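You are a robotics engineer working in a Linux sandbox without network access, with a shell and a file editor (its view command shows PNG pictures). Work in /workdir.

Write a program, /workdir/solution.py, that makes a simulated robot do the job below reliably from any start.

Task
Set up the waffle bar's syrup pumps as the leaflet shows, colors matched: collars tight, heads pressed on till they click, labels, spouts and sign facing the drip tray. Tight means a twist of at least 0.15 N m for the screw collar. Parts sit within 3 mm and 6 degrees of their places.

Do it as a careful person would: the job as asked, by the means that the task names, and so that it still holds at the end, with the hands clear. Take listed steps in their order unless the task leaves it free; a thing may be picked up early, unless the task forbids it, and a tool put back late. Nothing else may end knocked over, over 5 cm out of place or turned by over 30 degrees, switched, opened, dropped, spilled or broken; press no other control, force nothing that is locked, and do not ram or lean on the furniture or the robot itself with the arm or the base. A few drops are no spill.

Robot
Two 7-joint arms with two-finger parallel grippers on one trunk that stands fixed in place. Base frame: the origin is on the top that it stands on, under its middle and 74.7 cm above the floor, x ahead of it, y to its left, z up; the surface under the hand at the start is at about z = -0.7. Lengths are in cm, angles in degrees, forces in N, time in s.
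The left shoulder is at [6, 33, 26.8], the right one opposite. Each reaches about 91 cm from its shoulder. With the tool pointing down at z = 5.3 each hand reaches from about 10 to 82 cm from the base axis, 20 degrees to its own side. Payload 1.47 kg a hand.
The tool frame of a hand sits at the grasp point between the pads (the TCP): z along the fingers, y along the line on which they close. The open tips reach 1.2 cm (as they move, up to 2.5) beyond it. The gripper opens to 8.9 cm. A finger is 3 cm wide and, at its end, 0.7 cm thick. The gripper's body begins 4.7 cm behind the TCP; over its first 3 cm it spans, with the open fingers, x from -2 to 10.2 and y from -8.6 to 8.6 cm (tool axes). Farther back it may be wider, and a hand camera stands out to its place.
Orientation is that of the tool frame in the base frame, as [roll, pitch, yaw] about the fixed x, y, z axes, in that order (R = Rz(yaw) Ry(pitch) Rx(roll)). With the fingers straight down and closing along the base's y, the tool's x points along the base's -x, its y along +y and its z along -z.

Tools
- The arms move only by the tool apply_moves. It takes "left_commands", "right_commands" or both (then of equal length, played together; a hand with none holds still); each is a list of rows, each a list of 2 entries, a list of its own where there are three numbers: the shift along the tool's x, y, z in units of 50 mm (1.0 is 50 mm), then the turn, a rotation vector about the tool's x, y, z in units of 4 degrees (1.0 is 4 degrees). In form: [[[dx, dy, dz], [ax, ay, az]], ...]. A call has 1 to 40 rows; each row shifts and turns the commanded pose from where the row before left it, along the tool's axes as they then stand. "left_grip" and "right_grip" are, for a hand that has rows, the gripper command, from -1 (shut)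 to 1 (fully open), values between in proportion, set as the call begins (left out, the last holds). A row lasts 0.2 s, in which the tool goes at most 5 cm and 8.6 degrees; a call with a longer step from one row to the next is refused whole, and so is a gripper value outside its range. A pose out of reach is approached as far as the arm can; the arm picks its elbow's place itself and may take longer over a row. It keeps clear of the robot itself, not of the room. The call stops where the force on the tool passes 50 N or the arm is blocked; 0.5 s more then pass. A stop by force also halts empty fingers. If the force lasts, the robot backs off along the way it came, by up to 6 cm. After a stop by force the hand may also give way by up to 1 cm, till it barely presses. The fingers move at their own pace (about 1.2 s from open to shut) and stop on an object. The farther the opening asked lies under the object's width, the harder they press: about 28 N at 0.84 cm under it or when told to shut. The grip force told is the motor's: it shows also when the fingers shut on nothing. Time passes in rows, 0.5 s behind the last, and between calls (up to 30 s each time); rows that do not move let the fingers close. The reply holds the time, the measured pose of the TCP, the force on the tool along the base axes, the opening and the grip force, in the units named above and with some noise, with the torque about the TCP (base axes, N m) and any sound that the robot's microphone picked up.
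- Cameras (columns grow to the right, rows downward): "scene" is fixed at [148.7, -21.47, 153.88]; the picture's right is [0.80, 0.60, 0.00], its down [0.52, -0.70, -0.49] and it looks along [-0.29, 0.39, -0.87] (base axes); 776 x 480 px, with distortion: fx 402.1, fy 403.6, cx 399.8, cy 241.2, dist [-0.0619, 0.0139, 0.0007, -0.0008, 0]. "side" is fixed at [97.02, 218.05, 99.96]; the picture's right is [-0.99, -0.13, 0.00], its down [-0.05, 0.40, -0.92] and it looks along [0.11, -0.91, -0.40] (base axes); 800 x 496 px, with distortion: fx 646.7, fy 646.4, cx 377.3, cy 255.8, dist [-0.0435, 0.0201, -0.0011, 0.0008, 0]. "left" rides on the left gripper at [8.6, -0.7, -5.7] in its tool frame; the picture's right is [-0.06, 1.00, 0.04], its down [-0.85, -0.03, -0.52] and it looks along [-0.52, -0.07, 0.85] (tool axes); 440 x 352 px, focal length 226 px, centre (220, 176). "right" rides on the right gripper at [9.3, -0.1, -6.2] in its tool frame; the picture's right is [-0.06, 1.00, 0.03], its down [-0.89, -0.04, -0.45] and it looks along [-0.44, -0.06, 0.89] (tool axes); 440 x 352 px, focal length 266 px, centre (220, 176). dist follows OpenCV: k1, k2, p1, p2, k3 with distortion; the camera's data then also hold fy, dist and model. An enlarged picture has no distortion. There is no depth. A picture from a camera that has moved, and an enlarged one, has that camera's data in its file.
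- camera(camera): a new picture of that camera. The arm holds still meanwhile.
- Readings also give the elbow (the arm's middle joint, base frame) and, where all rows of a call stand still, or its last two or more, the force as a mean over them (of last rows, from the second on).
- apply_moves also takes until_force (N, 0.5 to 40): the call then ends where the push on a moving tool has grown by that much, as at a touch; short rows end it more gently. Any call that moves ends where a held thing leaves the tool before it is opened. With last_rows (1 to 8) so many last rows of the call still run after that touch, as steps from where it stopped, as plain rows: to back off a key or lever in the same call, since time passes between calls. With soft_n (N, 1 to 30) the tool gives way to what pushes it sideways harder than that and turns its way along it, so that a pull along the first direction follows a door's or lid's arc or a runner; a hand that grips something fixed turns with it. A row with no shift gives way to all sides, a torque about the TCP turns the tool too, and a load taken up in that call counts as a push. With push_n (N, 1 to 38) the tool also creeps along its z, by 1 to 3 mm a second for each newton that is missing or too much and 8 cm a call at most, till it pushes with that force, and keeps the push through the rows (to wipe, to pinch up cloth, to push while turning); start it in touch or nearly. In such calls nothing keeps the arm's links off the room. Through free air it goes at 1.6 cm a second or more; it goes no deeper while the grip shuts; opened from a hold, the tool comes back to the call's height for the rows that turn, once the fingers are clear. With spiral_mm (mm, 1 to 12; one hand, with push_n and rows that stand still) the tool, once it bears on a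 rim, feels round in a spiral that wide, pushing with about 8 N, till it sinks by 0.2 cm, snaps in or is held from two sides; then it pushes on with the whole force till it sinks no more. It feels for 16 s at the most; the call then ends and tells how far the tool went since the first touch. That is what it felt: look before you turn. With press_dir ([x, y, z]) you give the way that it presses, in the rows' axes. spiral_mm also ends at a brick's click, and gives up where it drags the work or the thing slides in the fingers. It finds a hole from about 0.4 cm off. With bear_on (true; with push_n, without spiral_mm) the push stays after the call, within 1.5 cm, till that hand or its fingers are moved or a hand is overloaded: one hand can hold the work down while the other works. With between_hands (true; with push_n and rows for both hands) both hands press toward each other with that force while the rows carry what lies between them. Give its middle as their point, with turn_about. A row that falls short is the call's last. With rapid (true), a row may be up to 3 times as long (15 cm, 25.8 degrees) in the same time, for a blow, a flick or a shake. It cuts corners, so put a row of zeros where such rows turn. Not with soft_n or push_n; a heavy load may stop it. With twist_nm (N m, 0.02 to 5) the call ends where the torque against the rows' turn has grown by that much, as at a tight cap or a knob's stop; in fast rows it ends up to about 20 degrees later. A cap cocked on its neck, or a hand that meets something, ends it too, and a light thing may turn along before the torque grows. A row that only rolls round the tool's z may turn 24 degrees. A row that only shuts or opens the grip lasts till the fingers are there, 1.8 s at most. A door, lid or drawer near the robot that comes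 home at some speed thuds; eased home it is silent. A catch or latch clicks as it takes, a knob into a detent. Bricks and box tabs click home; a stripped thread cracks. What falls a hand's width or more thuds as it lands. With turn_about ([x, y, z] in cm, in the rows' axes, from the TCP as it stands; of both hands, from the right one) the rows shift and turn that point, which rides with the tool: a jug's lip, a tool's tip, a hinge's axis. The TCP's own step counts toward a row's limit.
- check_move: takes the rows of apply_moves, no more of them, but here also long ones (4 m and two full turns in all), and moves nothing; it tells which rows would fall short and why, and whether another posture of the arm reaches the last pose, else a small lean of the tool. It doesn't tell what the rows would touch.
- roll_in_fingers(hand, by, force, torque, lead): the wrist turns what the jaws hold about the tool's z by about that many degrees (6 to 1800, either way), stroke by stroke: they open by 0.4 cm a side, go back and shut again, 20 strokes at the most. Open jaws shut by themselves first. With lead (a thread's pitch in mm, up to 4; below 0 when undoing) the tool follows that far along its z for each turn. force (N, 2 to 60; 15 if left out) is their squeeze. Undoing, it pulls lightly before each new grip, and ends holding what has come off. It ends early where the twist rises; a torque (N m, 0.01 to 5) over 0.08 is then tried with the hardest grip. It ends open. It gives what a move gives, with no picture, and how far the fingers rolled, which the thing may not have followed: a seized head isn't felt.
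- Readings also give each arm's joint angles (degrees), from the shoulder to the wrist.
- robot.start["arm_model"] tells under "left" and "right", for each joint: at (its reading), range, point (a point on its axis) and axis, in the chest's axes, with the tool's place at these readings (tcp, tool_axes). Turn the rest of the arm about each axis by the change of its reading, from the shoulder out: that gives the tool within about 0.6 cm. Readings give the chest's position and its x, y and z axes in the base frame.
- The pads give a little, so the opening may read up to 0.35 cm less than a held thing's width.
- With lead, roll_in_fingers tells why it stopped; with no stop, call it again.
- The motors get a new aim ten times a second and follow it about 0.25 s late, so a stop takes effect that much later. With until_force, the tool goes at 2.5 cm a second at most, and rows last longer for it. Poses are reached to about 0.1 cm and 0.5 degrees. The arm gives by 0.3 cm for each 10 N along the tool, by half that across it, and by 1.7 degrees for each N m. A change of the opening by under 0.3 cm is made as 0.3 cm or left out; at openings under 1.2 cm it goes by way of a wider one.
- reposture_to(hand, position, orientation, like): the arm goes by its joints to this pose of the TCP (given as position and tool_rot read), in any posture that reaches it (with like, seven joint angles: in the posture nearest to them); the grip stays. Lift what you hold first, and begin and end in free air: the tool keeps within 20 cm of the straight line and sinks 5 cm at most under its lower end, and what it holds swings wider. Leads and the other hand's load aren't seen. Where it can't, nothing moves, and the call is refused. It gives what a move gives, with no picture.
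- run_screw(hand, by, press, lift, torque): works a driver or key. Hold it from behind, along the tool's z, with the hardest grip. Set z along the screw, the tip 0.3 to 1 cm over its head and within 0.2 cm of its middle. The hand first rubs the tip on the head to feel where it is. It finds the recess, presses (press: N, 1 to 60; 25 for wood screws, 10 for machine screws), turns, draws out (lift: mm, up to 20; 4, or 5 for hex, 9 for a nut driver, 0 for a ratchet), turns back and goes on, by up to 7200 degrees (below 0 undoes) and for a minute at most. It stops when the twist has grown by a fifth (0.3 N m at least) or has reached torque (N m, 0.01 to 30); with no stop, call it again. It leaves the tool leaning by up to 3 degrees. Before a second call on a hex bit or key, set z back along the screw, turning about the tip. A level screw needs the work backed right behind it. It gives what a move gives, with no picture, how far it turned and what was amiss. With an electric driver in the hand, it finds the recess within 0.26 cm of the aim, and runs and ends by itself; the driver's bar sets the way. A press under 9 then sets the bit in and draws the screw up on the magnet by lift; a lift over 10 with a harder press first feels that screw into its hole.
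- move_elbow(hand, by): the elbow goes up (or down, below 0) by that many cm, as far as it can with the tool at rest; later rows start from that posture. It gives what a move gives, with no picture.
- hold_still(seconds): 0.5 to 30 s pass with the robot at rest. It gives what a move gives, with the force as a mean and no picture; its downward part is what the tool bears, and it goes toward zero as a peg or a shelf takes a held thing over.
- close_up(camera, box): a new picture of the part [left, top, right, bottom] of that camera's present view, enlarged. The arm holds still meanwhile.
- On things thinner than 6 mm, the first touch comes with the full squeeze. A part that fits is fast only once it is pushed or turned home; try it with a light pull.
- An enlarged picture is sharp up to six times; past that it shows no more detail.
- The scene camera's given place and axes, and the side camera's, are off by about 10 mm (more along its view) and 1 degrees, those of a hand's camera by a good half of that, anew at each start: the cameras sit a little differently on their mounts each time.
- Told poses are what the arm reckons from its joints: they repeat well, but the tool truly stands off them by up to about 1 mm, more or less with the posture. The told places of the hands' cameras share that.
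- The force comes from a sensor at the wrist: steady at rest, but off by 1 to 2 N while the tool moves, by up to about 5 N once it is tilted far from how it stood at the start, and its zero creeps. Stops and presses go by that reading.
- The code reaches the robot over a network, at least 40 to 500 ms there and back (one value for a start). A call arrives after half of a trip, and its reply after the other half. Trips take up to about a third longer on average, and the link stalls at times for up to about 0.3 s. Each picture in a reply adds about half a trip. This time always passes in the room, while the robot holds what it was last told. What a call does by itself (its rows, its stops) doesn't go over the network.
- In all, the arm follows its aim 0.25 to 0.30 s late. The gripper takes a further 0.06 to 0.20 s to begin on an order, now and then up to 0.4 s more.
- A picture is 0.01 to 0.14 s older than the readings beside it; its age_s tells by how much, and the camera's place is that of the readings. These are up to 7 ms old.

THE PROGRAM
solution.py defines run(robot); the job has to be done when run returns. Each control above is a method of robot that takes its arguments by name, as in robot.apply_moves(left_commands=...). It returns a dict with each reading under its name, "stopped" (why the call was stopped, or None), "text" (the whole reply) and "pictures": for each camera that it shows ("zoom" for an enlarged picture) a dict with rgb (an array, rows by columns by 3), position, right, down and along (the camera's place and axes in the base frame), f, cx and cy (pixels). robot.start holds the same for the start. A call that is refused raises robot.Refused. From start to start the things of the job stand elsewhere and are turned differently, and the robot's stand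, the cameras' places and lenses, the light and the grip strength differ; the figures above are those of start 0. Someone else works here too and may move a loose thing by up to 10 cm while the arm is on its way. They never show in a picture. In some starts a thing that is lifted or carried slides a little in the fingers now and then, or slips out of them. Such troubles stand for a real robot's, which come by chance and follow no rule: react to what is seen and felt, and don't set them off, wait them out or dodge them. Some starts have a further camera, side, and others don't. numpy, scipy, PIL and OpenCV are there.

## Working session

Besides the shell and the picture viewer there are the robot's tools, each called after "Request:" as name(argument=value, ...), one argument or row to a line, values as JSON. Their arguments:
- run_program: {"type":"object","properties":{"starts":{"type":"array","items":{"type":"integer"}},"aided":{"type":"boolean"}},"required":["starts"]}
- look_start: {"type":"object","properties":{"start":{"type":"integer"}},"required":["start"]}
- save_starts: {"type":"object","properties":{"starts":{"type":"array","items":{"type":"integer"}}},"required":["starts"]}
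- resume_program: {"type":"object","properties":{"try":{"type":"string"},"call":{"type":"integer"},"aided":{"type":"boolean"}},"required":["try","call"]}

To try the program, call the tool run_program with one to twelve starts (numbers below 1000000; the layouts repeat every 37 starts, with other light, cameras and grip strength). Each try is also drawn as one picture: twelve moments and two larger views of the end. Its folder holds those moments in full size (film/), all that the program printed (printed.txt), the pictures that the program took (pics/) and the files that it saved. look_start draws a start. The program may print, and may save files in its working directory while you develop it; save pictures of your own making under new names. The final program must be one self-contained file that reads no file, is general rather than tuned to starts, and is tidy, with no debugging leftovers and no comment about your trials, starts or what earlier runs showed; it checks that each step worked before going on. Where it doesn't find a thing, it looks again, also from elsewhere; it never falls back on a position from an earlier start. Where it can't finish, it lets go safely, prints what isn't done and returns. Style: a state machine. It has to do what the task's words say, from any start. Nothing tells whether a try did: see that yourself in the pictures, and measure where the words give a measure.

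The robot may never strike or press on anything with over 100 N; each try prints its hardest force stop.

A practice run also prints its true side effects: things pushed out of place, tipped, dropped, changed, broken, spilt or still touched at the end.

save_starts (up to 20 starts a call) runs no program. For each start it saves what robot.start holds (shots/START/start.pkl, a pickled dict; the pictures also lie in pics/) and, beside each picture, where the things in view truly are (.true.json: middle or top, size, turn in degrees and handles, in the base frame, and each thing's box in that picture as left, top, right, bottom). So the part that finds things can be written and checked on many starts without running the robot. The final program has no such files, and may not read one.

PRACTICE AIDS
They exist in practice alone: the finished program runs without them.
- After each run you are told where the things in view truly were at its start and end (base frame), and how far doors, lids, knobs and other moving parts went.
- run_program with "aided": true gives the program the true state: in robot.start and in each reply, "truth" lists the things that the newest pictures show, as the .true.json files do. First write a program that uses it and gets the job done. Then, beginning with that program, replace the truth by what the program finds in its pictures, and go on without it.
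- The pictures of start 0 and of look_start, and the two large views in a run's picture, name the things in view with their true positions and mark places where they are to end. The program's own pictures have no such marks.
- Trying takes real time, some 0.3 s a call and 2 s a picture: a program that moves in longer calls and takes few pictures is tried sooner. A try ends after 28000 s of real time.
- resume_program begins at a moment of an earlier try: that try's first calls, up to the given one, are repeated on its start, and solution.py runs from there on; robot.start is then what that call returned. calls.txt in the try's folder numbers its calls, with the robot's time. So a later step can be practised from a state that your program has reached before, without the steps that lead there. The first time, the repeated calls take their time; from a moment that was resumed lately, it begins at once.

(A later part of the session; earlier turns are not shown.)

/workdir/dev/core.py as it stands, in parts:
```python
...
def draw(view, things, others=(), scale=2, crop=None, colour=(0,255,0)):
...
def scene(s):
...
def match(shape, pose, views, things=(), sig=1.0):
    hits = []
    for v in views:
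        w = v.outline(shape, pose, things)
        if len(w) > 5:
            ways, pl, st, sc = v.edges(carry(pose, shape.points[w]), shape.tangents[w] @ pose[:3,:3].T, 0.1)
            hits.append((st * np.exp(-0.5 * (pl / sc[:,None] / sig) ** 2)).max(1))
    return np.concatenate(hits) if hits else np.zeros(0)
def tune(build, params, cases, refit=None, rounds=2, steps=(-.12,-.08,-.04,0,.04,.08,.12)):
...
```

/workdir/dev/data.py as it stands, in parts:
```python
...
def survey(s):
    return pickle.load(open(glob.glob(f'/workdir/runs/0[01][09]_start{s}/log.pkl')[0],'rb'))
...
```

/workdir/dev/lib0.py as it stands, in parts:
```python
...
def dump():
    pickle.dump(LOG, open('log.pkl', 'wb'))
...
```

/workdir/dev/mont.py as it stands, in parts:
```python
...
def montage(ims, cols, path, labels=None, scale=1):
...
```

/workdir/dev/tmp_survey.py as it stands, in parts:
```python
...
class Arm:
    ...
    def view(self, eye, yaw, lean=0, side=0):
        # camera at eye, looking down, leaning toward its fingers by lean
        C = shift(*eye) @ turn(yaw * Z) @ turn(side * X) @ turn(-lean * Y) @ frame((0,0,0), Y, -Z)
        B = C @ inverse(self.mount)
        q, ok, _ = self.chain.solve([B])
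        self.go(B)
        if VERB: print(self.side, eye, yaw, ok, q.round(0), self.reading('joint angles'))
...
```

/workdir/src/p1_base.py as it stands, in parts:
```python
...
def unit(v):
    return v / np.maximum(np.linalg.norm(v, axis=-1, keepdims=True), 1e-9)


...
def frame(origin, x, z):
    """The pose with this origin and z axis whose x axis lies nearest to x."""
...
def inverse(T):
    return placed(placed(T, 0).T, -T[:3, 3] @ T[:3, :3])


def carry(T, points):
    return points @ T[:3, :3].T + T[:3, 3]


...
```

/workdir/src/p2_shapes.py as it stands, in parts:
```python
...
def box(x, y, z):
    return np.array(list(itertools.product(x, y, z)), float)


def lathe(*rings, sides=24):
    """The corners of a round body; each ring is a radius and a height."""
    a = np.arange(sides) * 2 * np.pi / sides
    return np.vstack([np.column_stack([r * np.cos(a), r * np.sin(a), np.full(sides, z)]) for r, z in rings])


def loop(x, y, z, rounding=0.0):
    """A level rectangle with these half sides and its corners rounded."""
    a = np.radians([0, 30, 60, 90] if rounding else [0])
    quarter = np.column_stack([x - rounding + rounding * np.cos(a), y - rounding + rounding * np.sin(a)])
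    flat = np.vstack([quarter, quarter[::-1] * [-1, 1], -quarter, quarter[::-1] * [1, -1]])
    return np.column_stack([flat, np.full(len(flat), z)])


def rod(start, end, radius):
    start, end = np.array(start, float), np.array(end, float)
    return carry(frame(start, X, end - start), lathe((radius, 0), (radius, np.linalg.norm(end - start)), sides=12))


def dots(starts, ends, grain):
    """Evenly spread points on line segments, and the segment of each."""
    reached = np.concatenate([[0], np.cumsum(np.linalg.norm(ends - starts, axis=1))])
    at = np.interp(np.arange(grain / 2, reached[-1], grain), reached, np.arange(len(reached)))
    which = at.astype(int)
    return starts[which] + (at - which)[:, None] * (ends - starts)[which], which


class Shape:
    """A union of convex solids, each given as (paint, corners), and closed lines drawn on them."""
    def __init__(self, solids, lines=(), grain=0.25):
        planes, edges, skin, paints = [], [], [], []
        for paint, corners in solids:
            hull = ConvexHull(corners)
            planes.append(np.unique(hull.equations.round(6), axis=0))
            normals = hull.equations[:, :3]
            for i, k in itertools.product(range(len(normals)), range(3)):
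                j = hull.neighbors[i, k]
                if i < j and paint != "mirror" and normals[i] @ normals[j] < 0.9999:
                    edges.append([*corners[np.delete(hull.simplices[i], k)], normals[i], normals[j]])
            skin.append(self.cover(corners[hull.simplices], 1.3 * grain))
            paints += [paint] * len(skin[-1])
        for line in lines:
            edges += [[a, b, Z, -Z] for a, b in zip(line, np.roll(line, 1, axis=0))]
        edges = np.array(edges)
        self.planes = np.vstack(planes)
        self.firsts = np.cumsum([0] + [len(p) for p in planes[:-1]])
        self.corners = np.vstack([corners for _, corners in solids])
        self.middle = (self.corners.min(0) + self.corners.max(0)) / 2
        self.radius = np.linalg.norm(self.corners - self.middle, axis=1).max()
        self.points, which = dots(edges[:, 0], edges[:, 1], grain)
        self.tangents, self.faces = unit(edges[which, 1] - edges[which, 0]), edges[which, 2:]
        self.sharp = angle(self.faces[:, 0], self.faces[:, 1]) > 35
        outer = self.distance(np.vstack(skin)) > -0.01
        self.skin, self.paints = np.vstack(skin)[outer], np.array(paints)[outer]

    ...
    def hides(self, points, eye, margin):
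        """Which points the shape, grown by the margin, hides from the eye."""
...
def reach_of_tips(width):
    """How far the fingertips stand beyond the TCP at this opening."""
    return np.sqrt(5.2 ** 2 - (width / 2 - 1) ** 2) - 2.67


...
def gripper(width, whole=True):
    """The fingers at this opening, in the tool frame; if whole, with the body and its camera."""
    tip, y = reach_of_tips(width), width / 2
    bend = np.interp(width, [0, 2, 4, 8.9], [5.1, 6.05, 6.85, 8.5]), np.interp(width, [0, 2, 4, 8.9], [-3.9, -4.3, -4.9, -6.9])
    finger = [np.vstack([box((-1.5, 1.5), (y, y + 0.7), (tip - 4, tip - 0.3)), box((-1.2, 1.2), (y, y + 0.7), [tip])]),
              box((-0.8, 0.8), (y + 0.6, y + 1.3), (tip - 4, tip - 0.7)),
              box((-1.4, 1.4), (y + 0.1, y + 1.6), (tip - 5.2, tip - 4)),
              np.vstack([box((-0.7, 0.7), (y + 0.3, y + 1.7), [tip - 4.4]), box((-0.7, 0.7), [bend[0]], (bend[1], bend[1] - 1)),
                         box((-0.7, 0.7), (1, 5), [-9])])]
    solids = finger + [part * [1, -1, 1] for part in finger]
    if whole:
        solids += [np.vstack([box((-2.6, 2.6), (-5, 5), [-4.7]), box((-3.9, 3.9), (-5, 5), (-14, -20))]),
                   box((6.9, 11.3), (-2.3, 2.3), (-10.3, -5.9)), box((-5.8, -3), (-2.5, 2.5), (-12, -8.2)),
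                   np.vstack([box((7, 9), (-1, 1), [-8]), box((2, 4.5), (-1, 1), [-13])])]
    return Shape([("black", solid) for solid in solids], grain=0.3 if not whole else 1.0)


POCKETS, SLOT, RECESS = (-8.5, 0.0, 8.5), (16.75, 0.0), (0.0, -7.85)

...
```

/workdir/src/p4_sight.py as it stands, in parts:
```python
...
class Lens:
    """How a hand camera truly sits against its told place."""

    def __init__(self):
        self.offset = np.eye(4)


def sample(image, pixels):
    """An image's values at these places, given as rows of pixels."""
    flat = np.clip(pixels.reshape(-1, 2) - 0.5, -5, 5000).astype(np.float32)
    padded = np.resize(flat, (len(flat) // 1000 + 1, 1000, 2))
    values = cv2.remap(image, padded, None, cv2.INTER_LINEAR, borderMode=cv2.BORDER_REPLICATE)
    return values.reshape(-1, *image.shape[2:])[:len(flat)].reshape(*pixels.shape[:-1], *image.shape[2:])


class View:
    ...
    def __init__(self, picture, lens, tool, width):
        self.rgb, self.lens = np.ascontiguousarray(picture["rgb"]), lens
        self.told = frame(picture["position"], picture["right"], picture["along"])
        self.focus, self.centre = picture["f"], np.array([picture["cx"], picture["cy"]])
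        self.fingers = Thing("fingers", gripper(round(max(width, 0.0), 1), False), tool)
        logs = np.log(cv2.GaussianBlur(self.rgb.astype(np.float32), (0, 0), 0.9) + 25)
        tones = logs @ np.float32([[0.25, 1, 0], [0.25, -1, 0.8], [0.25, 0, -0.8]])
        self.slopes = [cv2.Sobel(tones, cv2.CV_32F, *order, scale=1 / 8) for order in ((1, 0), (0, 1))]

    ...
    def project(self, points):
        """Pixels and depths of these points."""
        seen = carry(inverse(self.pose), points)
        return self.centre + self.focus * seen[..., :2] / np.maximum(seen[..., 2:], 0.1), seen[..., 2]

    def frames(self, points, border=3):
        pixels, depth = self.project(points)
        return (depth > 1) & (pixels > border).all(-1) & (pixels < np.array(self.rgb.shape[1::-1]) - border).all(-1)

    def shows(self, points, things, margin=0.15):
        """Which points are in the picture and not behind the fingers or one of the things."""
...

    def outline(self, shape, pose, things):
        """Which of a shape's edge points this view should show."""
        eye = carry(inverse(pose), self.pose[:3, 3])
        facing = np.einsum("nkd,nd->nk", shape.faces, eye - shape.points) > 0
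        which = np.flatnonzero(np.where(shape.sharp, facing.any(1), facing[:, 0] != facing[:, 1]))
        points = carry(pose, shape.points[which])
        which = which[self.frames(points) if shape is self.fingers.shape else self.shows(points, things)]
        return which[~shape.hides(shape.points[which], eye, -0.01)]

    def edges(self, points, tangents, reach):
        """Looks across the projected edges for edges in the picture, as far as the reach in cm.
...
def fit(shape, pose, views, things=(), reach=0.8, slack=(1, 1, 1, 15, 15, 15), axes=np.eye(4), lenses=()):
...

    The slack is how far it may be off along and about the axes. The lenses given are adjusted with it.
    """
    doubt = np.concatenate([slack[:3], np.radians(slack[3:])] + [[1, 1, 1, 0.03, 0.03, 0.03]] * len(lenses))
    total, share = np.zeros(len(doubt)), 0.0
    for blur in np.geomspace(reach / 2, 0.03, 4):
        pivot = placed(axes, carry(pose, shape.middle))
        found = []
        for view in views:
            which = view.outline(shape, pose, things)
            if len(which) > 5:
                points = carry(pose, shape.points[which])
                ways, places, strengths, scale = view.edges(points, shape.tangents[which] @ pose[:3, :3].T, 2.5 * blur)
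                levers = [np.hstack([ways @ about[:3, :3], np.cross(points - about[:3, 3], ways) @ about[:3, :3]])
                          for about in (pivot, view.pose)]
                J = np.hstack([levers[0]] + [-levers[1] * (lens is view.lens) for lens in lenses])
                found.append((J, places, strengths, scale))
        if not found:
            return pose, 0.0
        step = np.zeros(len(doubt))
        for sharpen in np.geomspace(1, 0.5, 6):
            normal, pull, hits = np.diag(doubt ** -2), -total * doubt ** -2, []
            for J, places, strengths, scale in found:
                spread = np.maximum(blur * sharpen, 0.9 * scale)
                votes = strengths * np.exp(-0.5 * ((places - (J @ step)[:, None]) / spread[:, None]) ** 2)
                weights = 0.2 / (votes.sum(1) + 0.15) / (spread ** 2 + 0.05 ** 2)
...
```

```bash
cd /workdir && python - <<'EOF'
s=open('src/p2_shapes.py').read()
i=s.index('POCKETS, SLOT')
s=s[:i]+'''POCKETS, SLOT, RECESS = (-8.5, 0.0, 8.5), (16.75, 0.0), (0.0, -7.92)
TUBES = [(x, 0.45, 0) for x in (24.5, 31.0, 37.5)]

CADDY = Shape([("brown", box((-13, 20.5), (-4, 4), (0, 3.8))), ("brown", box((-13, 13), (-11.7, -3.9), (0, 1.38)))],
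              [loop(2.82, 2.82, 3.8) + [x, 0, 0] for x in POCKETS]
              + [loop(2.9, 0.5, 3.8) + [*SLOT, 0], loop(12.15, 2.83, 1.38) + [*RECESS, 0]], grain=0.6)
BOARD = Shape([("wood", box((-38, 44), (-28, 6), (-0.8, 0)))], grain=1.0)
HOLDERS = Shape([("wood", lathe((1.65, 0), (1.65, 6.55)) + tube) for tube in TUBES]
                + [("wood", box((-35.4, -27.6), (-0.9, 2.0), (0, 1.65)))], grain=0.3)
LEAFLET = Shape([("white", np.vstack([box((-21, 21), (-9.65, 9.65), [0]), box((-21, 21), (8, 9.65), [26.5])]))], grain=1.0)

TRAY = Shape([("mirror", np.vstack([loop(12, 2.7, z, 0.4) for z in (0, 1.7)]))],
             [loop(12, 2.69, 1.71, 0.4), loop(11.73, 2.42, 1.71, 0.2)], grain=0.4)
GRATE = Shape([("mirror", box((-12, 12), (-2.7, 2.7), (0.6, 1.34))), ("mirror", box((-11.6, 11.6), (-2.3, 2.3), (0, 0.6)))],
              [loop(11.98, 2.66, 1.35)] + [loop(0.2, 1.7, 1.35, 0.19) + [x, 0, 0] for x in np.linspace(-11.05, 11.05, 23)], grain=0.4)
SIGN = Shape([("wood", box((-2.8, 2.8), (-0.4, 0.4), (0, 10)))], grain=0.3)
CROCK = Shape([("cream", np.vstack([loop(2.68, 2.68, z, 0.6) for z in (0, 6.6)])),
               ("colour", np.vstack([loop(2.68, 2.68, 6.6, 0.6), loop(2.68, 2.68, 6.75, 0.6), loop(1.98, 1.98, 7.42, 0.6)])),
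               ("cream", lathe((1.4, 7.42), (1.4, 9)))], [lathe((0.84, 9))], grain=0.3)
BARREL = Shape([("white", lathe((0.3, 0), (0.3, 2.75), sides=12)), ("white", lathe((0.3, 2.75), (0.8, 3.6), (0.8, 6.6))),
                ("white", lathe((1.35, 6.6), (1.35, 6.88))), ("white", lathe((0.7, 6.88), (0.7, 8.75))),
                ("steel", lathe((0.36, 8.75), (0.36, 10.2), sides=12))], grain=0.2)
COLLAR = Shape([("black", lathe((1.87, 0), (1.87, 1.56)))], [lathe((0.74, 1.56)), lathe((1.45, 0))], grain=0.2)
HEAD = Shape([("colour", lathe((0.9, 0), (0.9, 1.45))), ("colour", lathe((1.37, 1.45), (1.37, 2.45))),
              ("colour", rod((0, -1.2, 1.96), (0, -4.65, 1.96), 0.33)), ("colour", rod((0, -4.5, 1.96), (0, -5.1, 1.22), 0.32))],
             grain=0.2)
'''
open('src/p2_shapes.py','w').write(s)
EOF
python -m dev.t_cal > /dev/null; python -m dev.t_parts
cat > dev/t_fing.py <<'EOF'
from dev.core import *
from dev.t_close import V as VC
views = [v for s in STARTS for v in scene(s)[0][:20] if v.focus < 300]
ws = {id(v): e['read'][e['side']+'_gripper_width'] for s in STARTS for v, e in zip(scene(s)[0], survey(s)['log'])}
def score(P, vs):
    hits = []
    cache = {}
    for v in vs:
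        w = round(ws[id(v)], 2)
        if w not in cache:
            tip, y = reach_of_tips(w) + P['dz'], w / 2 + P['dy']
            f = [np.vstack([box((-P['a'], P['a']), (y, y + P['t']), (tip - 4, tip - P['c'])), box((-P['a']+P['c'], P['a']-P['c']), (y, y + P['t']), [tip])]), box((-P['b'], P['b']), (y + .6, y + P['bt']), (tip - 4, tip - P['bz']))]
            cache[w] = Shape([('black', p) for p in f + [q * [1,-1,1] for q in f]], grain=0.1)
        sh = cache[w]; keep = v.fingers.shape; v.fingers.shape = sh
        hits.append(match(sh, v.fingers.pose, [v], sig=2.0)); v.fingers.shape = keep
    return np.concatenate(hits).mean()
for name, vs in (('open', [v for v in views if ws[id(v)] > 8][::2]), ('5', [v for v in views if ws[id(v)] < 8])):
    P = dict(dz=0, dy=0, a=1.5, t=.7, c=.3, b=.8, bt=1.3, bz=.7)
    steps = np.arange(-3,4) * .06
    for r in range(2):
        for k in P:
            sc = np.array([score({**P, k: P[k] + d}, vs) for d in steps]); w = np.maximum(sc - (sc.max() * .6 + sc.min() * .4), 0)
            P[k] = round(P[k] + float(w @ steps / w.sum()), 3)
            if r: print(name, k, P[k], (sc*100).round(1))
V = scene(1)[0]
montage([draw(v, [v.fingers], scale=1) for v in [V[4], V[5], V[15], V[16]] + VC[-4:]], 4, 'tmp/m.png')
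EOF
python -m dev.t_fing
```

```text
head 39 [-0.    0.03  0.03  3.56  0.58] [0.09 0.07 0.12 2.03 0.07] [0.21 0.18 0.24 9.22] 0.37
crock 39 [-0.03 -0.03  0.1   1.17  0.55] [0.07 0.09 0.11 1.93 0.1 ] [0.2  0.42 0.48 8.87] 0.23
grate 13 [-0.05  0.04 -0.01  0.77  0.57] [0.08 0.05 0.08 0.56 0.03] [0.21 0.13 0.14 1.94] 0.51
tray 13 [ 0.01  0.01 -0.2   1.02  0.6 ] [0.07 0.06 0.09 0.4  0.03] [0.14 0.16 0.41 1.99] 0.54
barrel 39 [0.06 0.02 0.11 4.27 0.36] [0.24 0.22 0.15 4.64 0.13] [ 0.99  0.91  0.41 16.19] 0.04
collar 39 [-0.01  0.03  0.01  3.16  0.69] [0.08 0.05 0.13 4.84 0.11] [ 0.22  0.15  0.3  30.  ] 0.31
sign 13 [-0.04 -0.07 -0.06  1.05  0.47] [0.1  0.07 0.14 0.91 0.04] [0.25 0.25 0.42 3.73] 0.4
leaflet 13 [ 0.71 -0.02  1.02  3.36  0.76] [0.4  0.06 0.27 0.95 0.1 ] [1.01 0.12 1.3  4.14] 0.5
open dz -0.148 [49.3 52.3 54.6 55.2 54.1 51.4 47.9]
open dy 0.085 [21.7 36.7 49.9 55.2 52.2 44.3 33.8]
open a 1.523 [47.4 52.5 55.5 55.2 53.8 51.2 48.5]
open t 0.687 [46.4 50.1 54.7 55.5 53.8 49.4 45.4]
open c 0.095 [55.  56.1 56.1 55.5 54.5 53.  52.4]
open b 0.817 [55.  54.9 54.9 56.3 56.6 55.5 53. ]
open bt 1.227 [55.  54.8 55.4 56.8 55.4 51.9 49.2]
open bz 0.791 [55.9 56.  55.8 55.7 56.1 56.  56.1]
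5 dz -0.149 [52.5 53.4 53.9 53.8 53.  51.7 49.9]
5 dy 0.043 [20.7 32.8 48.1 53.8 45.5 32.2 24.8]
5 a 1.48 [48.5 51.4 53.5 53.9 53.5 51.3 48.4]
5 t 0.706 [45.1 48.1 52.  53.9 52.5 49.2 48. ]
5 c 0.115 [54.  54.4 54.6 54.  53.7 53.1 52.3]
5 b 0.809 [52.5 53.3 54.1 54.4 54.2 52.9 51.4]
5 bt 1.313 [50.2 50.2 52.7 54.4 53.5 50.4 47.6]
5 bz 1.022 [54.  54.  54.  54.3 54.7 55.1 55.2]
```

View /workdir/tmp/m.png

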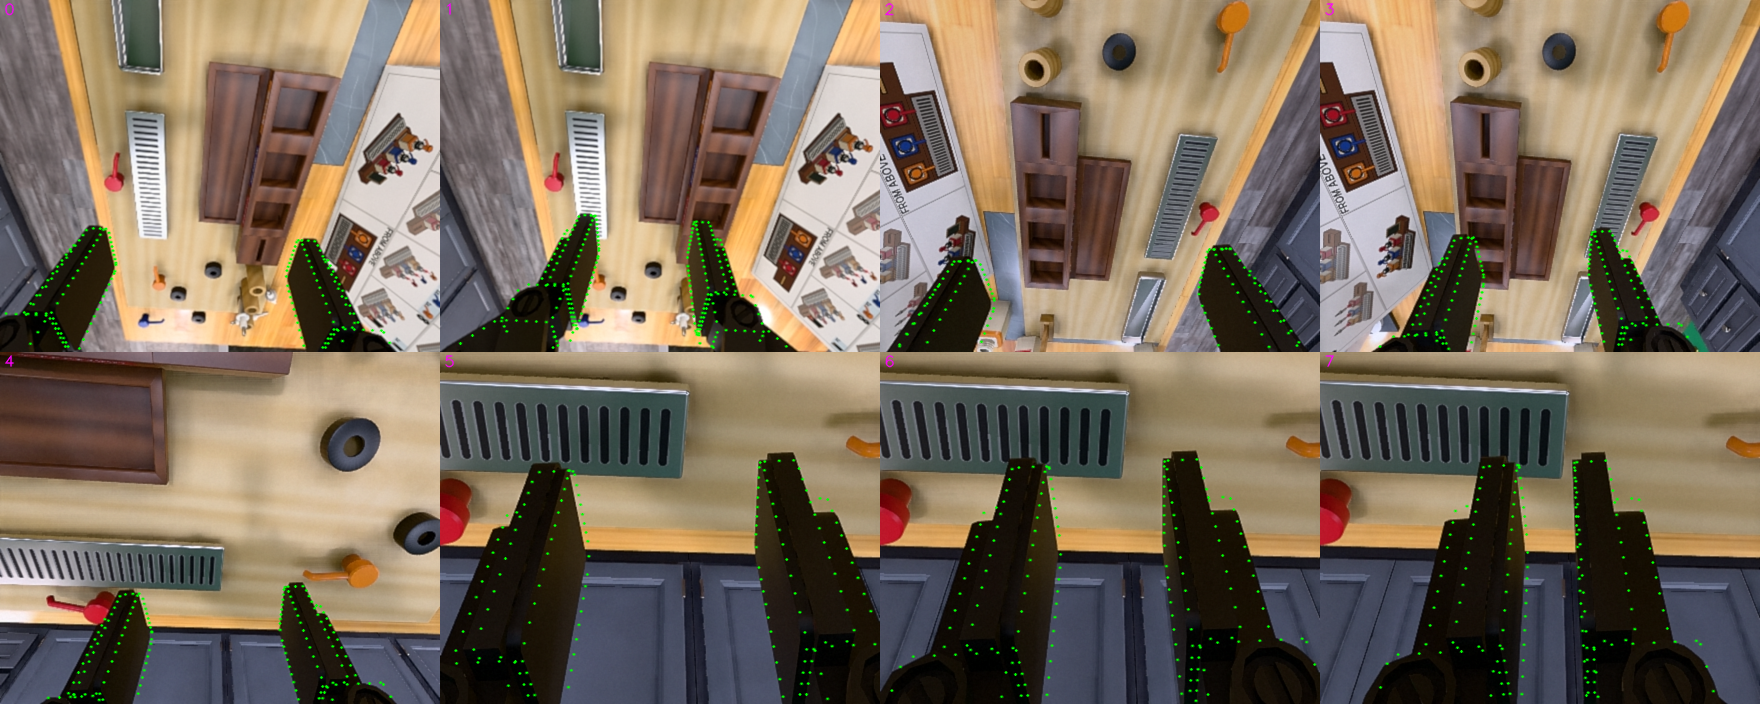

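```bash
cd /workdir && python - <<'EOF'
s=open('src/p2_shapes.py').read()
s=s.replace('"mirror"','"vague"').replace("- 2.67","- 2.8")
i=s.index('    tip, y = reach_of_tips(width), width / 2'); j=s.index('POCKETS, SLOT')
s=s[:i]+'''    tip, y = reach_of_tips(width), width / 2 + 0.06
    out, back = (np.interp(width, [0, 2, 4, 8.9], v) for v in ([5.1, 6.05, 6.85, 8.5], [-3.9, -4.3, -4.9, -6.9]))
    solids = [("black", np.vstack([box((-1.5, 1.5), (y, y + 0.7), (tip - 3.9, tip - 0.15)),
                                   box((-1.35, 1.35), (y, y + 0.7), [tip])])),
              ("black", box((-0.8, 0.8), (y + 0.6, y + 1.27), (tip - 3.9, tip - 0.85))),
              ("vague", box((-1.4, 1.4), (y + 0.1, y + 1.6), (tip - 5.2, tip - 3.9))),
              ("vague", np.vstack([box((-0.7, 0.7), (y + 0.3, y + 1.7), [tip - 4.3]),
                                   box((-0.7, 0.7), [out], (back, back - 1)), box((-0.7, 0.7), (1, 5), [-9])]))]
    solids += [(paint, corners * [1, -1, 1]) for paint, corners in solids]
    if whole:
        solids += [("vague", np.vstack([box((-2.6, 2.6), (-5, 5), [-4.7]), box((-3.9, 3.9), (-5, 5), (-14, -20))])),
                   ("vague", box((6.9, 11.3), (-2.3, 2.3), (-10.3, -5.9))),
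                   ("vague", np.vstack([box((7, 9), (-1, 1), [-8]), box((2, 4.5), (-1, 1), [-13])])),
                   ("vague", box((-5.8, -3), (-2.5, 2.5), (-12, -8.2)))]
    return Shape(solids, grain=1.0 if whole else 0.3)


'''+s[j:]
s=s.replace("loop(12, 2.69, 1.71, 0.4), loop(11.73, 2.42, 1.71, 0.2)","loop(12, 2.69, 1.56, 0.4), loop(11.73, 2.42, 1.56, 0.2)").replace("for z in (0, 1.7)]","for z in (0, 1.55)]")
open('src/p2_shapes.py','w').write(s)
s=open('src/p4_sight.py').read()
i=s.index('        for view in views:\n            which'); j=s.index('        if not found')
s=s[:i]+'''        for view in views:
            for seen, at in [(shape, pose)] + [(view.fingers.shape, view.fingers.pose)] * bool(lenses):
                which = view.outline(seen, at, things)
                if len(which) > 5:
                    points = carry(at, seen.points[which])
                    ways, *edges = view.edges(points, seen.tangents[which] @ at[:3, :3].T, 2.5 * blur)
                    moved, looked = (np.hstack([ways @ about[:3, :3], np.cross(points - about[:3, 3], ways) @ about[:3, :3]])
                                     for about in (pivot, view.pose))
                    found.append((np.hstack([moved * (seen is shape)] + [-looked * (lens is view.lens) for lens in lenses]), *edges))
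'''+s[j:]
open('src/p4_sight.py','w').write(s)
EOF
python -m dev.t_cal; python -m dev.t_parts
cat > dev/t_leaf.py <<'EOF'
from dev.core import *
cs = [[t.pose, scene(s)[0], []] for s in STARTS for t in scene(s)[1] if t.name == 'leaflet']
def b(x, yb, zb, yt, zt):
    return Shape([('vague', box((-1,1),(-1,1),(0,1)))], [np.array([[-x,yb,zb],[x,yb,zb],[x,yt,zt],[-x,yt,zt]])], grain=1.0)
print(tune(b, dict(x=21,yb=-9.65,zb=.5,yt=7.5,zt=26.5), cs, None, 3, steps=np.arange(-4,5)*.2))
EOF
python -m dev.t_leaf
```

```text
1 0.64 [-0.04 -0.   -0.1  -0.    0.   -0.1 ] [-0.22 -0.04  0.34 -0.09  0.49  0.18] [-0.47  0.59 -0.3  -0.44 -0.38  0.47] 0.8
2 0.62 [ 0.08 -0.08  0.03 -0.    0.    0.05] [ 0.1   0.02 -0.15  0.19  0.03  0.52] [-0.38 -0.29 -0.53 -0.14 -0.13  0.2 ] 0.8
3 0.64 [ 0.04 -0.01 -0.08 -0.   -0.01  0.11] [ 0.36  0.08 -0.5  -0.12  0.1  -0.25] [-0.18  0.21 -0.47 -0.64 -0.06  0.05] 0.8
4 0.61 [-0.02 -0.04 -0.08 -0.   -0.01  0.19] [-0.23  0.02  0.58 -0.59 -0.32 -0.14] [-0.18  0.73  0.94  0.04  0.29  0.08] 0.8
5 0.66 [ 0.04  0.08 -0.03 -0.   -0.01 -0.12] [-0.13 -0.06 -1.26  0.05 -0.24 -0.47] [-0.12 -0.12  0.   -0.01 -0.11  0.5 ] 0.8
6 0.7 [ 0.03 -0.   -0.06 -0.   -0.    0.35] [-0.05  0.36  0.38  0.4  -0.4  -0.53] [-0.04 -0.36 -0.57 -0.02 -0.19  0.43] 0.8
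7 0.65 [-0.1  -0.06 -0.07 -0.    0.    0.55] [-0.45 -0.38  1.59  0.21 -0.51 -0.33] [ 0.04  0.07 -0.06 -1.01  0.52  0.35] 0.7
8 0.66 [-0.   -0.03 -0.02 -0.01 -0.    0.55] [-0.18  0.19 -0.15  0.17  0.1   0.59] [-0.33  0.3  -0.28 -0.4   0.08 -0.22] 0.9
9 0.62 [ 0.03  0.17 -0.06  0.   -0.    0.23] [ 0.19  0.03 -0.09  0.29 -0.2   0.14] [-0.11 -0.28  0.41 -0.    0.11  0.28] 0.8
10 0.67 [ 0.04 -0.08 -0.11 -0.01 -0.01 -0.06] [ 0.12 -0.06  0.35  0.06  0.05 -0.28] [ 0.21 -0.05  0.65 -0.46 -0.13 -0.73] 0.8
11 0.7 [ 0.02 -0.04 -0.05 -0.   -0.   -0.17] [ 0.61  0.4   1.1   0.11  0.34 -0.08] [-0.03 -0.7   0.39  0.11 -0.2   0.23] 0.8
12 0.67 [ 0.02  0.01 -0.03 -0.   -0.    0.43] [-0.26  0.1   0.09  0.08  0.22 -0.2 ] [-0.46 -0.65  0.17  0.39  0.07 -0.32] 0.8
19 0.65 [-0.01  0.09 -0.01  0.   -0.   -0.24] [-0.13 -0.56  0.44  0.9  -0.45  0.18] [-0.37 -0.23  1.32  0.09  0.03 -0.86] 0.8
head 39 [-0.    0.03  0.03  3.48  0.59] [0.09 0.07 0.08 1.93 0.07] [0.2  0.16 0.18 9.15] 0.37
crock 39 [-0.03 -0.03  0.1   1.11  0.55] [0.07 0.09 0.09 1.68 0.1 ] [0.2  0.41 0.43 7.26] 0.24
grate 13 [-0.05  0.04 -0.02  0.82  0.57] [0.08 0.05 0.04 0.59 0.03] [0.21 0.13 0.07 2.05] 0.51
tray 13 [ 0.01  0.01 -0.06  1.02  0.6 ] [0.07 0.06 0.07 0.4  0.03] [0.14 0.16 0.2  1.75] 0.55
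barrel 39 [0.05 0.01 0.11 4.33 0.36] [0.23 0.21 0.13 4.98 0.13] [ 1.04  0.83  0.44 18.42] 0.05
collar 39 [-0.01  0.03  0.01  3.11  0.68] [0.08 0.06 0.08 4.76 0.11] [ 0.21  0.18  0.2  29.96] 0.3
sign 13 [-0.04 -0.08 -0.05  1.06  0.47] [0.1  0.08 0.09 0.89 0.05] [0.25 0.29 0.34 3.71] 0.4
leaflet 13 [ 0.82 -0.01  1.09  3.46  0.76] [0.21 0.05 0.13 0.94 0.09] [1.08 0.1  1.24 4.3 ] 0.5
   x 21.082 [60.7 58.7 58.8 65.  70.5 64.5 60.4 57.6 57. ]
   yb -9.652 [24.  28.4 32.4 50.8 70.5 44.3 22.4 21.1 24.9]
   zb 0.573 [33.7 37.6 47.9 61.9 70.5 61.6 45.2 33.6 28.3]
   yt 5.901 [71.9 72.1 72.  71.7 70.5 69.1 68.7 69.5 68.3]
   zt 27.315 [70.7 70.2 71.8 71.8 72.  71.1 70.3 71.5 70.9]
{'x': 21.082, 'yb': -9.652, 'zb': 0.573, 'yt': 5.901, 'zt': 27.315}
```

```bash
cd /workdir && python - <<'EOF'
s=open('src/p2_shapes.py').read()
s=s.replace("box((-21, 21), (-9.65, 9.65), [0]), box((-21, 21), (8, 9.65), [26.5])","box((-21, 21), (-9.65, 9.65), (0, 0.57)), box((-21, 21), (5.3, 6.3), [26.5])")
open('src/p2_shapes.py','w').write(s)
EOF
cat >> dev/core.py <<'EOF'
@functools.lru_cache(None)
def fitted(s):
    V, T, pose = scene(s)
    for t in T:
        if t.name not in ('caddy','holders'):
            t.true = t.pose
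            t.pose, t.share = fit(t.shape, t.pose, V, [o for o in T if o is not t], reach=0.5, slack=(.3,.3,.2,3,3,3))
    return V, T, pose
EOF
cat > dev/t_col.py <<'EOF'
from dev.core import *
data = {}
for s in STARTS:
    V, T, pose = fitted(s)
    for vi, v in enumerate(V):
        if vi in (4,5,15,16): continue
        def add(k, pts, things):
            ok = v.shows(pts, things, 0.3)
            if ok.sum() > 3: data.setdefault((s, vi), {}).setdefault(k, []).append(sample(v.rgb, v.project(pts[ok])[0]).astype(float))
        g = np.mgrid[-37:43:2, -27:5:2].reshape(2,-1).T
        add('board', carry(pose, np.c_[g, np.zeros(len(g))]), T)
        g = np.mgrid[46:56:1.5, -27:15:2].reshape(2,-1).T; g = np.r_[g, np.mgrid[-52:-44:1.5, -25:15:2].reshape(2,-1).T]
        add('table', carry(pose, np.c_[g, np.zeros(len(g))-.8]), T)
        for t in T:
            oth = [o for o in T if o is not t]
            if getattr(t, 'share', 1) < 0.3: continue
            if t.name == 'barrel': add('barrel', carry(t.pose, np.array([[0,0,z] for z in np.arange(3.6,8.4,.3)])), oth)
            if t.name == 'head': add(t.colour, carry(t.pose, lathe((.8,2),(.4,2),sides=6)), oth)
            if t.name == 'collar': add('collar', carry(t.pose, lathe((1.3,1.5),sides=12)), oth)
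            if t.name == 'caddy': add('caddy', carry(t.pose, box(np.arange(-12,20,2),(-3.3,3.3),[3.8])), oth)
            if t.name == 'crock':
                p = loop(2.35,2.35,7.1,.6); p = dots(p, np.roll(p,1,0), .5)[0]; e = carry(inverse(t.pose), v.pose[:3,3])
                add(t.colour+'band', carry(t.pose, p[~t.shape.hides(p + [0,0,.1], e, 0)]), oth)
                add('cream', carry(t.pose, lathe((1.13,9),sides=12)), oth)
pickle.dump(data, open('tmp/col.pkl','wb'))
EOF
python -m dev.t_col; cat > dev/t_col2.py <<'EOF'
import pickle, numpy as np, cv2, sys
from dev.mont import montage
data = pickle.load(open('tmp/col.pkl','rb'))
COL = dict(board=(160,160,0), table=(0,170,0), barrel=(255,255,255), orange=(255,140,0), red=(255,0,0), blue=(60,60,255), collar=(120,120,120), caddy=(150,70,40), orangeband=(255,200,120), redband=(255,110,160), blueband=(0,220,255), cream=(255,0,255))
ims = []
def L(c): return np.log(c + 25)
for mode in ('raw', 'board'):
  for ax in (0, 1):
    im = np.zeros((800, 880, 3), np.uint8)
    for (s, vi), d in data.items():
        if 'board' not in d: continue
        ref = L(np.median(np.vstack(d['board']), 0)) - L(np.array([200,175,125])) if mode == 'board' else 0
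        for k, cs in d.items():
            for c in cs:
                l = L(np.median(c, 0)) - ref
                x = l[1] - l[2]; y = (l[0] - l[1]) if ax == 0 else (l.mean() - 4.2)
                cv2.circle(im, (int(350 + 330 * x), int(500 - 330 * y)), 2, COL[k], -1)
    for g in np.arange(-1, 2, .25):
        im[:, int(np.clip(350 + 330 * g,0,879))] |= 70 if g == 0 else 30; im[int(np.clip(500 - 330 * g,0,799))] |= 70 if g == 0 else 30
    ims.append(im)
montage(ims, 2, 'tmp/m.png', ['raw G/B vs R/G', 'raw G/B vs lum', 'board-normalised', 'board-normalised lum'])
EOF
python -m dev.t_col2
```

```text
(no output)
```

View /workdir/tmp/m.png

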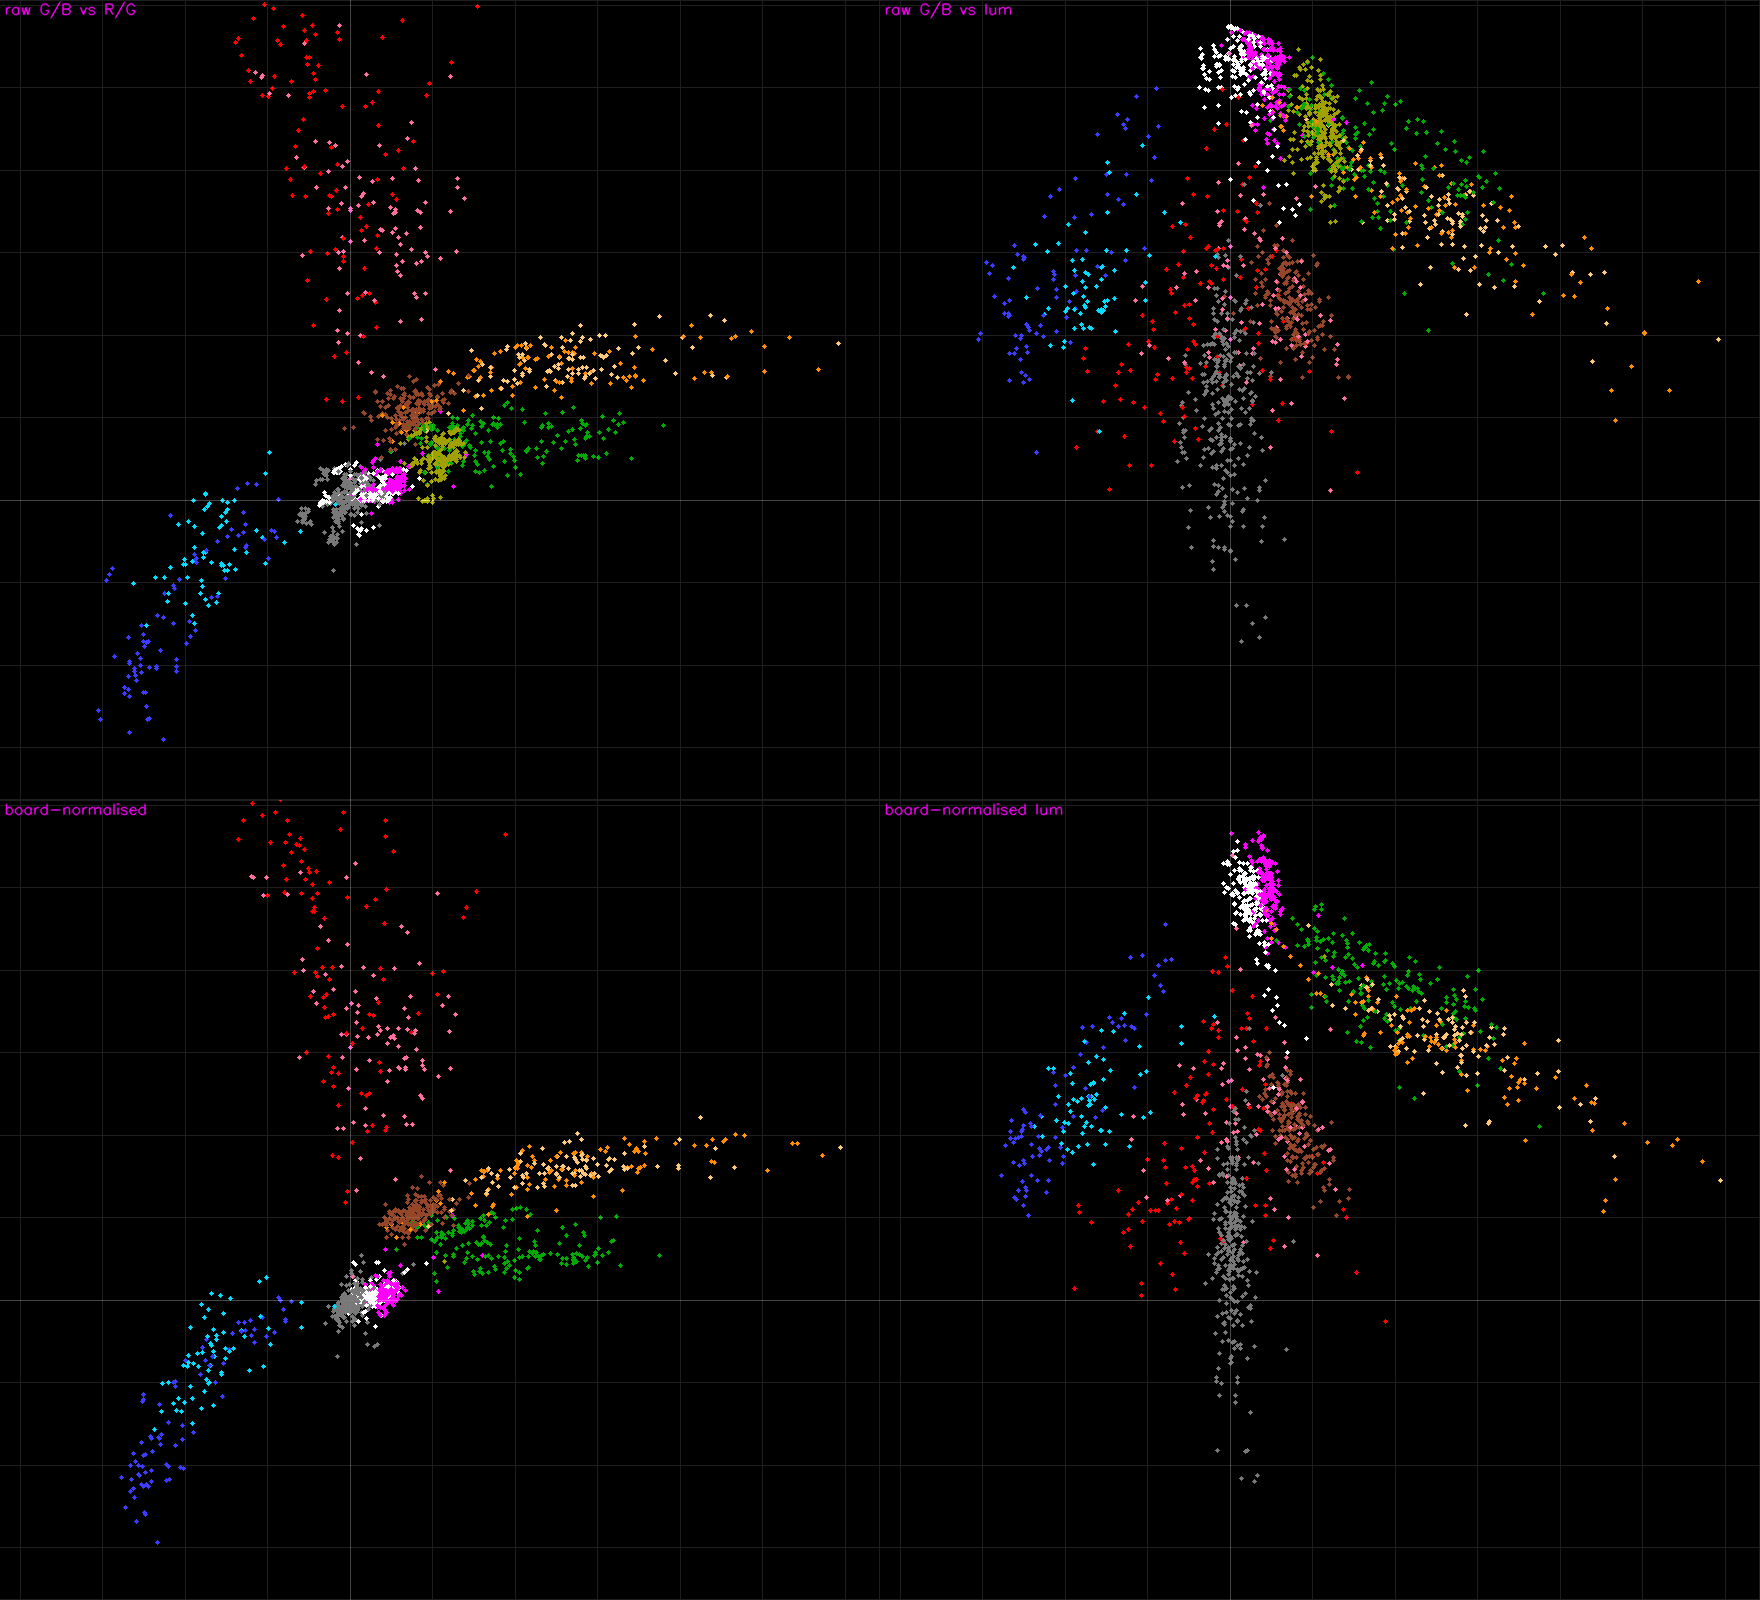

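```bash
cd /workdir
python - <<'EOF'
s=open('src/p4_sight.py').read()
s=s.replace('''    """How a hand camera truly sits against its told place."""

    def __init__(self):
        self.offset = np.eye(4)
''','''    """How a hand camera truly sits against its told place, and its colour cast."""

    def __init__(self):
        self.offset, self.cast = np.eye(4), np.zeros(3, np.float32)


def ramp(value, none, full):
    return np.clip((value - none) / (full - none), 0, 1)


def paint_match(paint, logs):
    """How well colours, as logarithms, go with a paint."""
    warm, yellow, light = logs[..., 0] - logs[..., 1], logs[..., 1] - logs[..., 2], logs.mean(-1) - 5.24
    red, blue = ramp(warm - yellow, 0.15, 0.4), ramp(yellow, -0.1, -0.28)
    grey = ramp(yellow, 0.24, 0.13) * ramp(warm, 0.18, 0.1) * (1 - blue)
    return {"red": red, "blue": blue, "steel": grey,
            "orange": ramp(warm, 0.2, 0.4) * ramp(yellow, 0.2, 0.4) * (1 - red),
            "white": grey * ramp(light, -0.3, 0.0), "paper": grey * ramp(light, -0.5, -0.25),
            "black": grey * ramp(light, -0.25, -0.55),
            "oak": ramp(warm, 0.14, 0.24) * ramp(yellow, 0.25, 0.35),
            "brown": ramp(warm, 0.1, 0.2) * ramp(light, -0.1, -0.3) * ramp(yellow, 0.5, 0.35) * (1 - red)}[paint]
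''')
s=s.replace(", borderMode=cv2.BORDER_REPLICATE)",")")
s=s.replace('''        logs = np.log(cv2.GaussianBlur(self.rgb.astype(np.float32), (0, 0), 0.9) + 25)
        tones = logs @''','''        self.logs, self.maps = np.log(cv2.GaussianBlur(self.rgb.astype(np.float32), (0, 0), 0.9) + 25), {}
        tones = self.logs @''')
s=s.replace('''    def outline(self''','''    def colours(self, points):
        return sample(self.logs, self.project(points)[0]) - self.lens.cast

    def contrast(self, paint):
        """A picture of how much a paint stands out from its surroundings, beside one of what the fingers leave free."""
        if paint not in self.maps:
            free = np.ones(self.logs.shape[:2], np.float32)
            for corners in self.fingers.shape.solids:
                pixels, depth = self.project(carry(self.fingers.pose, corners))
                if (depth > 1).sum() > 2:
                    cv2.fillConvexPoly(free, cv2.convexHull(pixels[depth > 1].astype(np.int32)), 0)
            free = cv2.erode(free, np.ones((9, 9)))
            match = paint_match(paint, self.logs - self.lens.cast) * free
            size = int({"brown": 20, "paper": 40, "steel": 12, "oak": 12}.get(paint, 6) * self.focus / self.pose[2, 3])
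            around = cv2.blur(match, (size, size)) / (cv2.blur(free, (size, size)) + 0.01)
            self.maps[paint] = np.dstack([(match - around) * free, free])
        return self.maps[paint]

    def outline(self''')
s+='''

def likeness(views, paint, points):
    """How well a paint stands out at these points, over the views that show them."""
    sums = sum(sample(view.contrast(paint), view.project(points)[0]) for view in views)
    return sums[..., 0] / (sums[..., 1] + 0.5)


def candidates(kind, colour, views, low, high):
    """Poses within a box at which a kind of thing covers patches of its colours, the likeliest first."""
    chance = np.random.default_rng(len(views))
    paint = colour or kind.paint
    spots = kind.shape.skin[kind.shape.paints == kind.shape.paints[kind.shape.telling]]
    spots = spots[chance.permutation(len(spots))[:60]]
    grid = np.stack(np.meshgrid(*map(np.arange, low, high, (0.6, 0.6, 1.0))), -1).reshape(-1, 3)
    views = [view for view in views if view.frames(grid[::37]).any()]
    heat = np.maximum(likeness(views, paint, grid), 0) ** 4 + 1e-12

    def score(turns, places):
        return likeness(views, paint, np.einsum("nij,kj->nki", turns, spots) + places[:, None]).mean(1)

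    count = 3000
    rest = chance.choice(len(kind.rests), count, p=unit(0.5 ** np.arange(len(kind.rests))) ** 2)
    turns = (Rotation.from_euler("z", chance.uniform(0, 360, (count, 1)), degrees=True)
             * Rotation.from_rotvec(np.array(kind.rests, float)[rest], degrees=True)).as_matrix()
    places = grid[chance.choice(len(grid), count, p=heat / heat.sum())]
    places = places - np.einsum("nij,nj->ni", turns, spots[chance.integers(len(spots), size=count)])
    middles = places + turns @ kind.shape.middle
    seeds = []
    for i in np.argsort(-score(turns, places)):
        near = [k for k in seeds if np.linalg.norm(middles[k] - middles[i]) < 1.5 + kind.shape.radius / 2]
        if len(seeds) < 30 and len(near) < 6 and all(np.trace(turns[k].T @ turns[i]) < 2 for k in near):
            seeds.append(i)
    turns, places, tries = turns[seeds], places[seeds], 30
    centre = spots.mean(0)
    for size in np.geomspace(1, 0.15, 7):
        steps = chance.normal(0, size, (len(seeds), tries, 6)) * (np.arange(tries) > 0)[:, None]
        twist = Rotation.from_rotvec(steps[..., 3:].reshape(-1, 3) * [kind.wobble, kind.wobble, 18], degrees=True).as_matrix()
        tried = twist @ np.repeat(turns, tries, 0)
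        moved = np.repeat(places + turns @ centre, tries, 0) + 0.7 * steps[..., :3].reshape(-1, 3) - tried @ centre
        scores = score(tried, moved).reshape(-1, tries)
        best = scores.argmax(1) + tries * np.arange(len(seeds))
        turns, places, scores = tried[best], moved[best], scores.max(1)
    return [(scores[i], frame(places[i], turns[i, :, 0], turns[i, :, 2])) for i in np.argsort(-scores)]
'''
open('src/p4_sight.py','w').write(s)
s=open('src/p2_shapes.py').read()
s=s.replace("        self.corners = np.vstack([corners for _, corners in solids])","        self.solids = [corners for _, corners in solids]\n        self.corners = np.vstack(self.solids)")
open('src/p2_shapes.py','w').write(s)
EOF
cat > dev/t_aff.py <<'EOF'
from dev.core import *
def set_cast(V, T, pose):
    g = np.mgrid[-37:43:2, -27:5:2].reshape(2,-1).T; pts = carry(pose, np.c_[g, np.zeros(len(g))])
    for lens in {v.lens for v in V}:
        lens.cast[:] = 0
        lens.cast = (np.median(np.vstack([v.colours(pts[v.shows(pts, [t for t in T if t.name in ('caddy','holders')])]) for v in V if v.lens is lens]), 0) - np.log([225,200,150])).astype(np.float32)
if __name__ == '__main__':
    ims = []; labs = []
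    for s, i in [(1,11),(4,11),(6,11),(12,11),(1,0),(10,0)]:
        V, T, pose = scene(s); set_cast(V, T, pose)
        v = V[i]; C = lambda p: np.clip(v.contrast(p)[...,0] * 255, 0, 255).astype(np.uint8)
        ims += [v.rgb, np.dstack([C('red'), C('orange'), C('blue')]), np.dstack([C('white'), C('black'), C('steel')]), np.dstack([C('brown'), C('paper'), C('oak')])]
        labs += [s, 'red orange blue', 'white black steel', 'brown paper oak']
    montage(ims, 4, 'tmp/m.png', labs, 0.8)
EOF
python -m dev.t_aff
```

```text
(no output)
```

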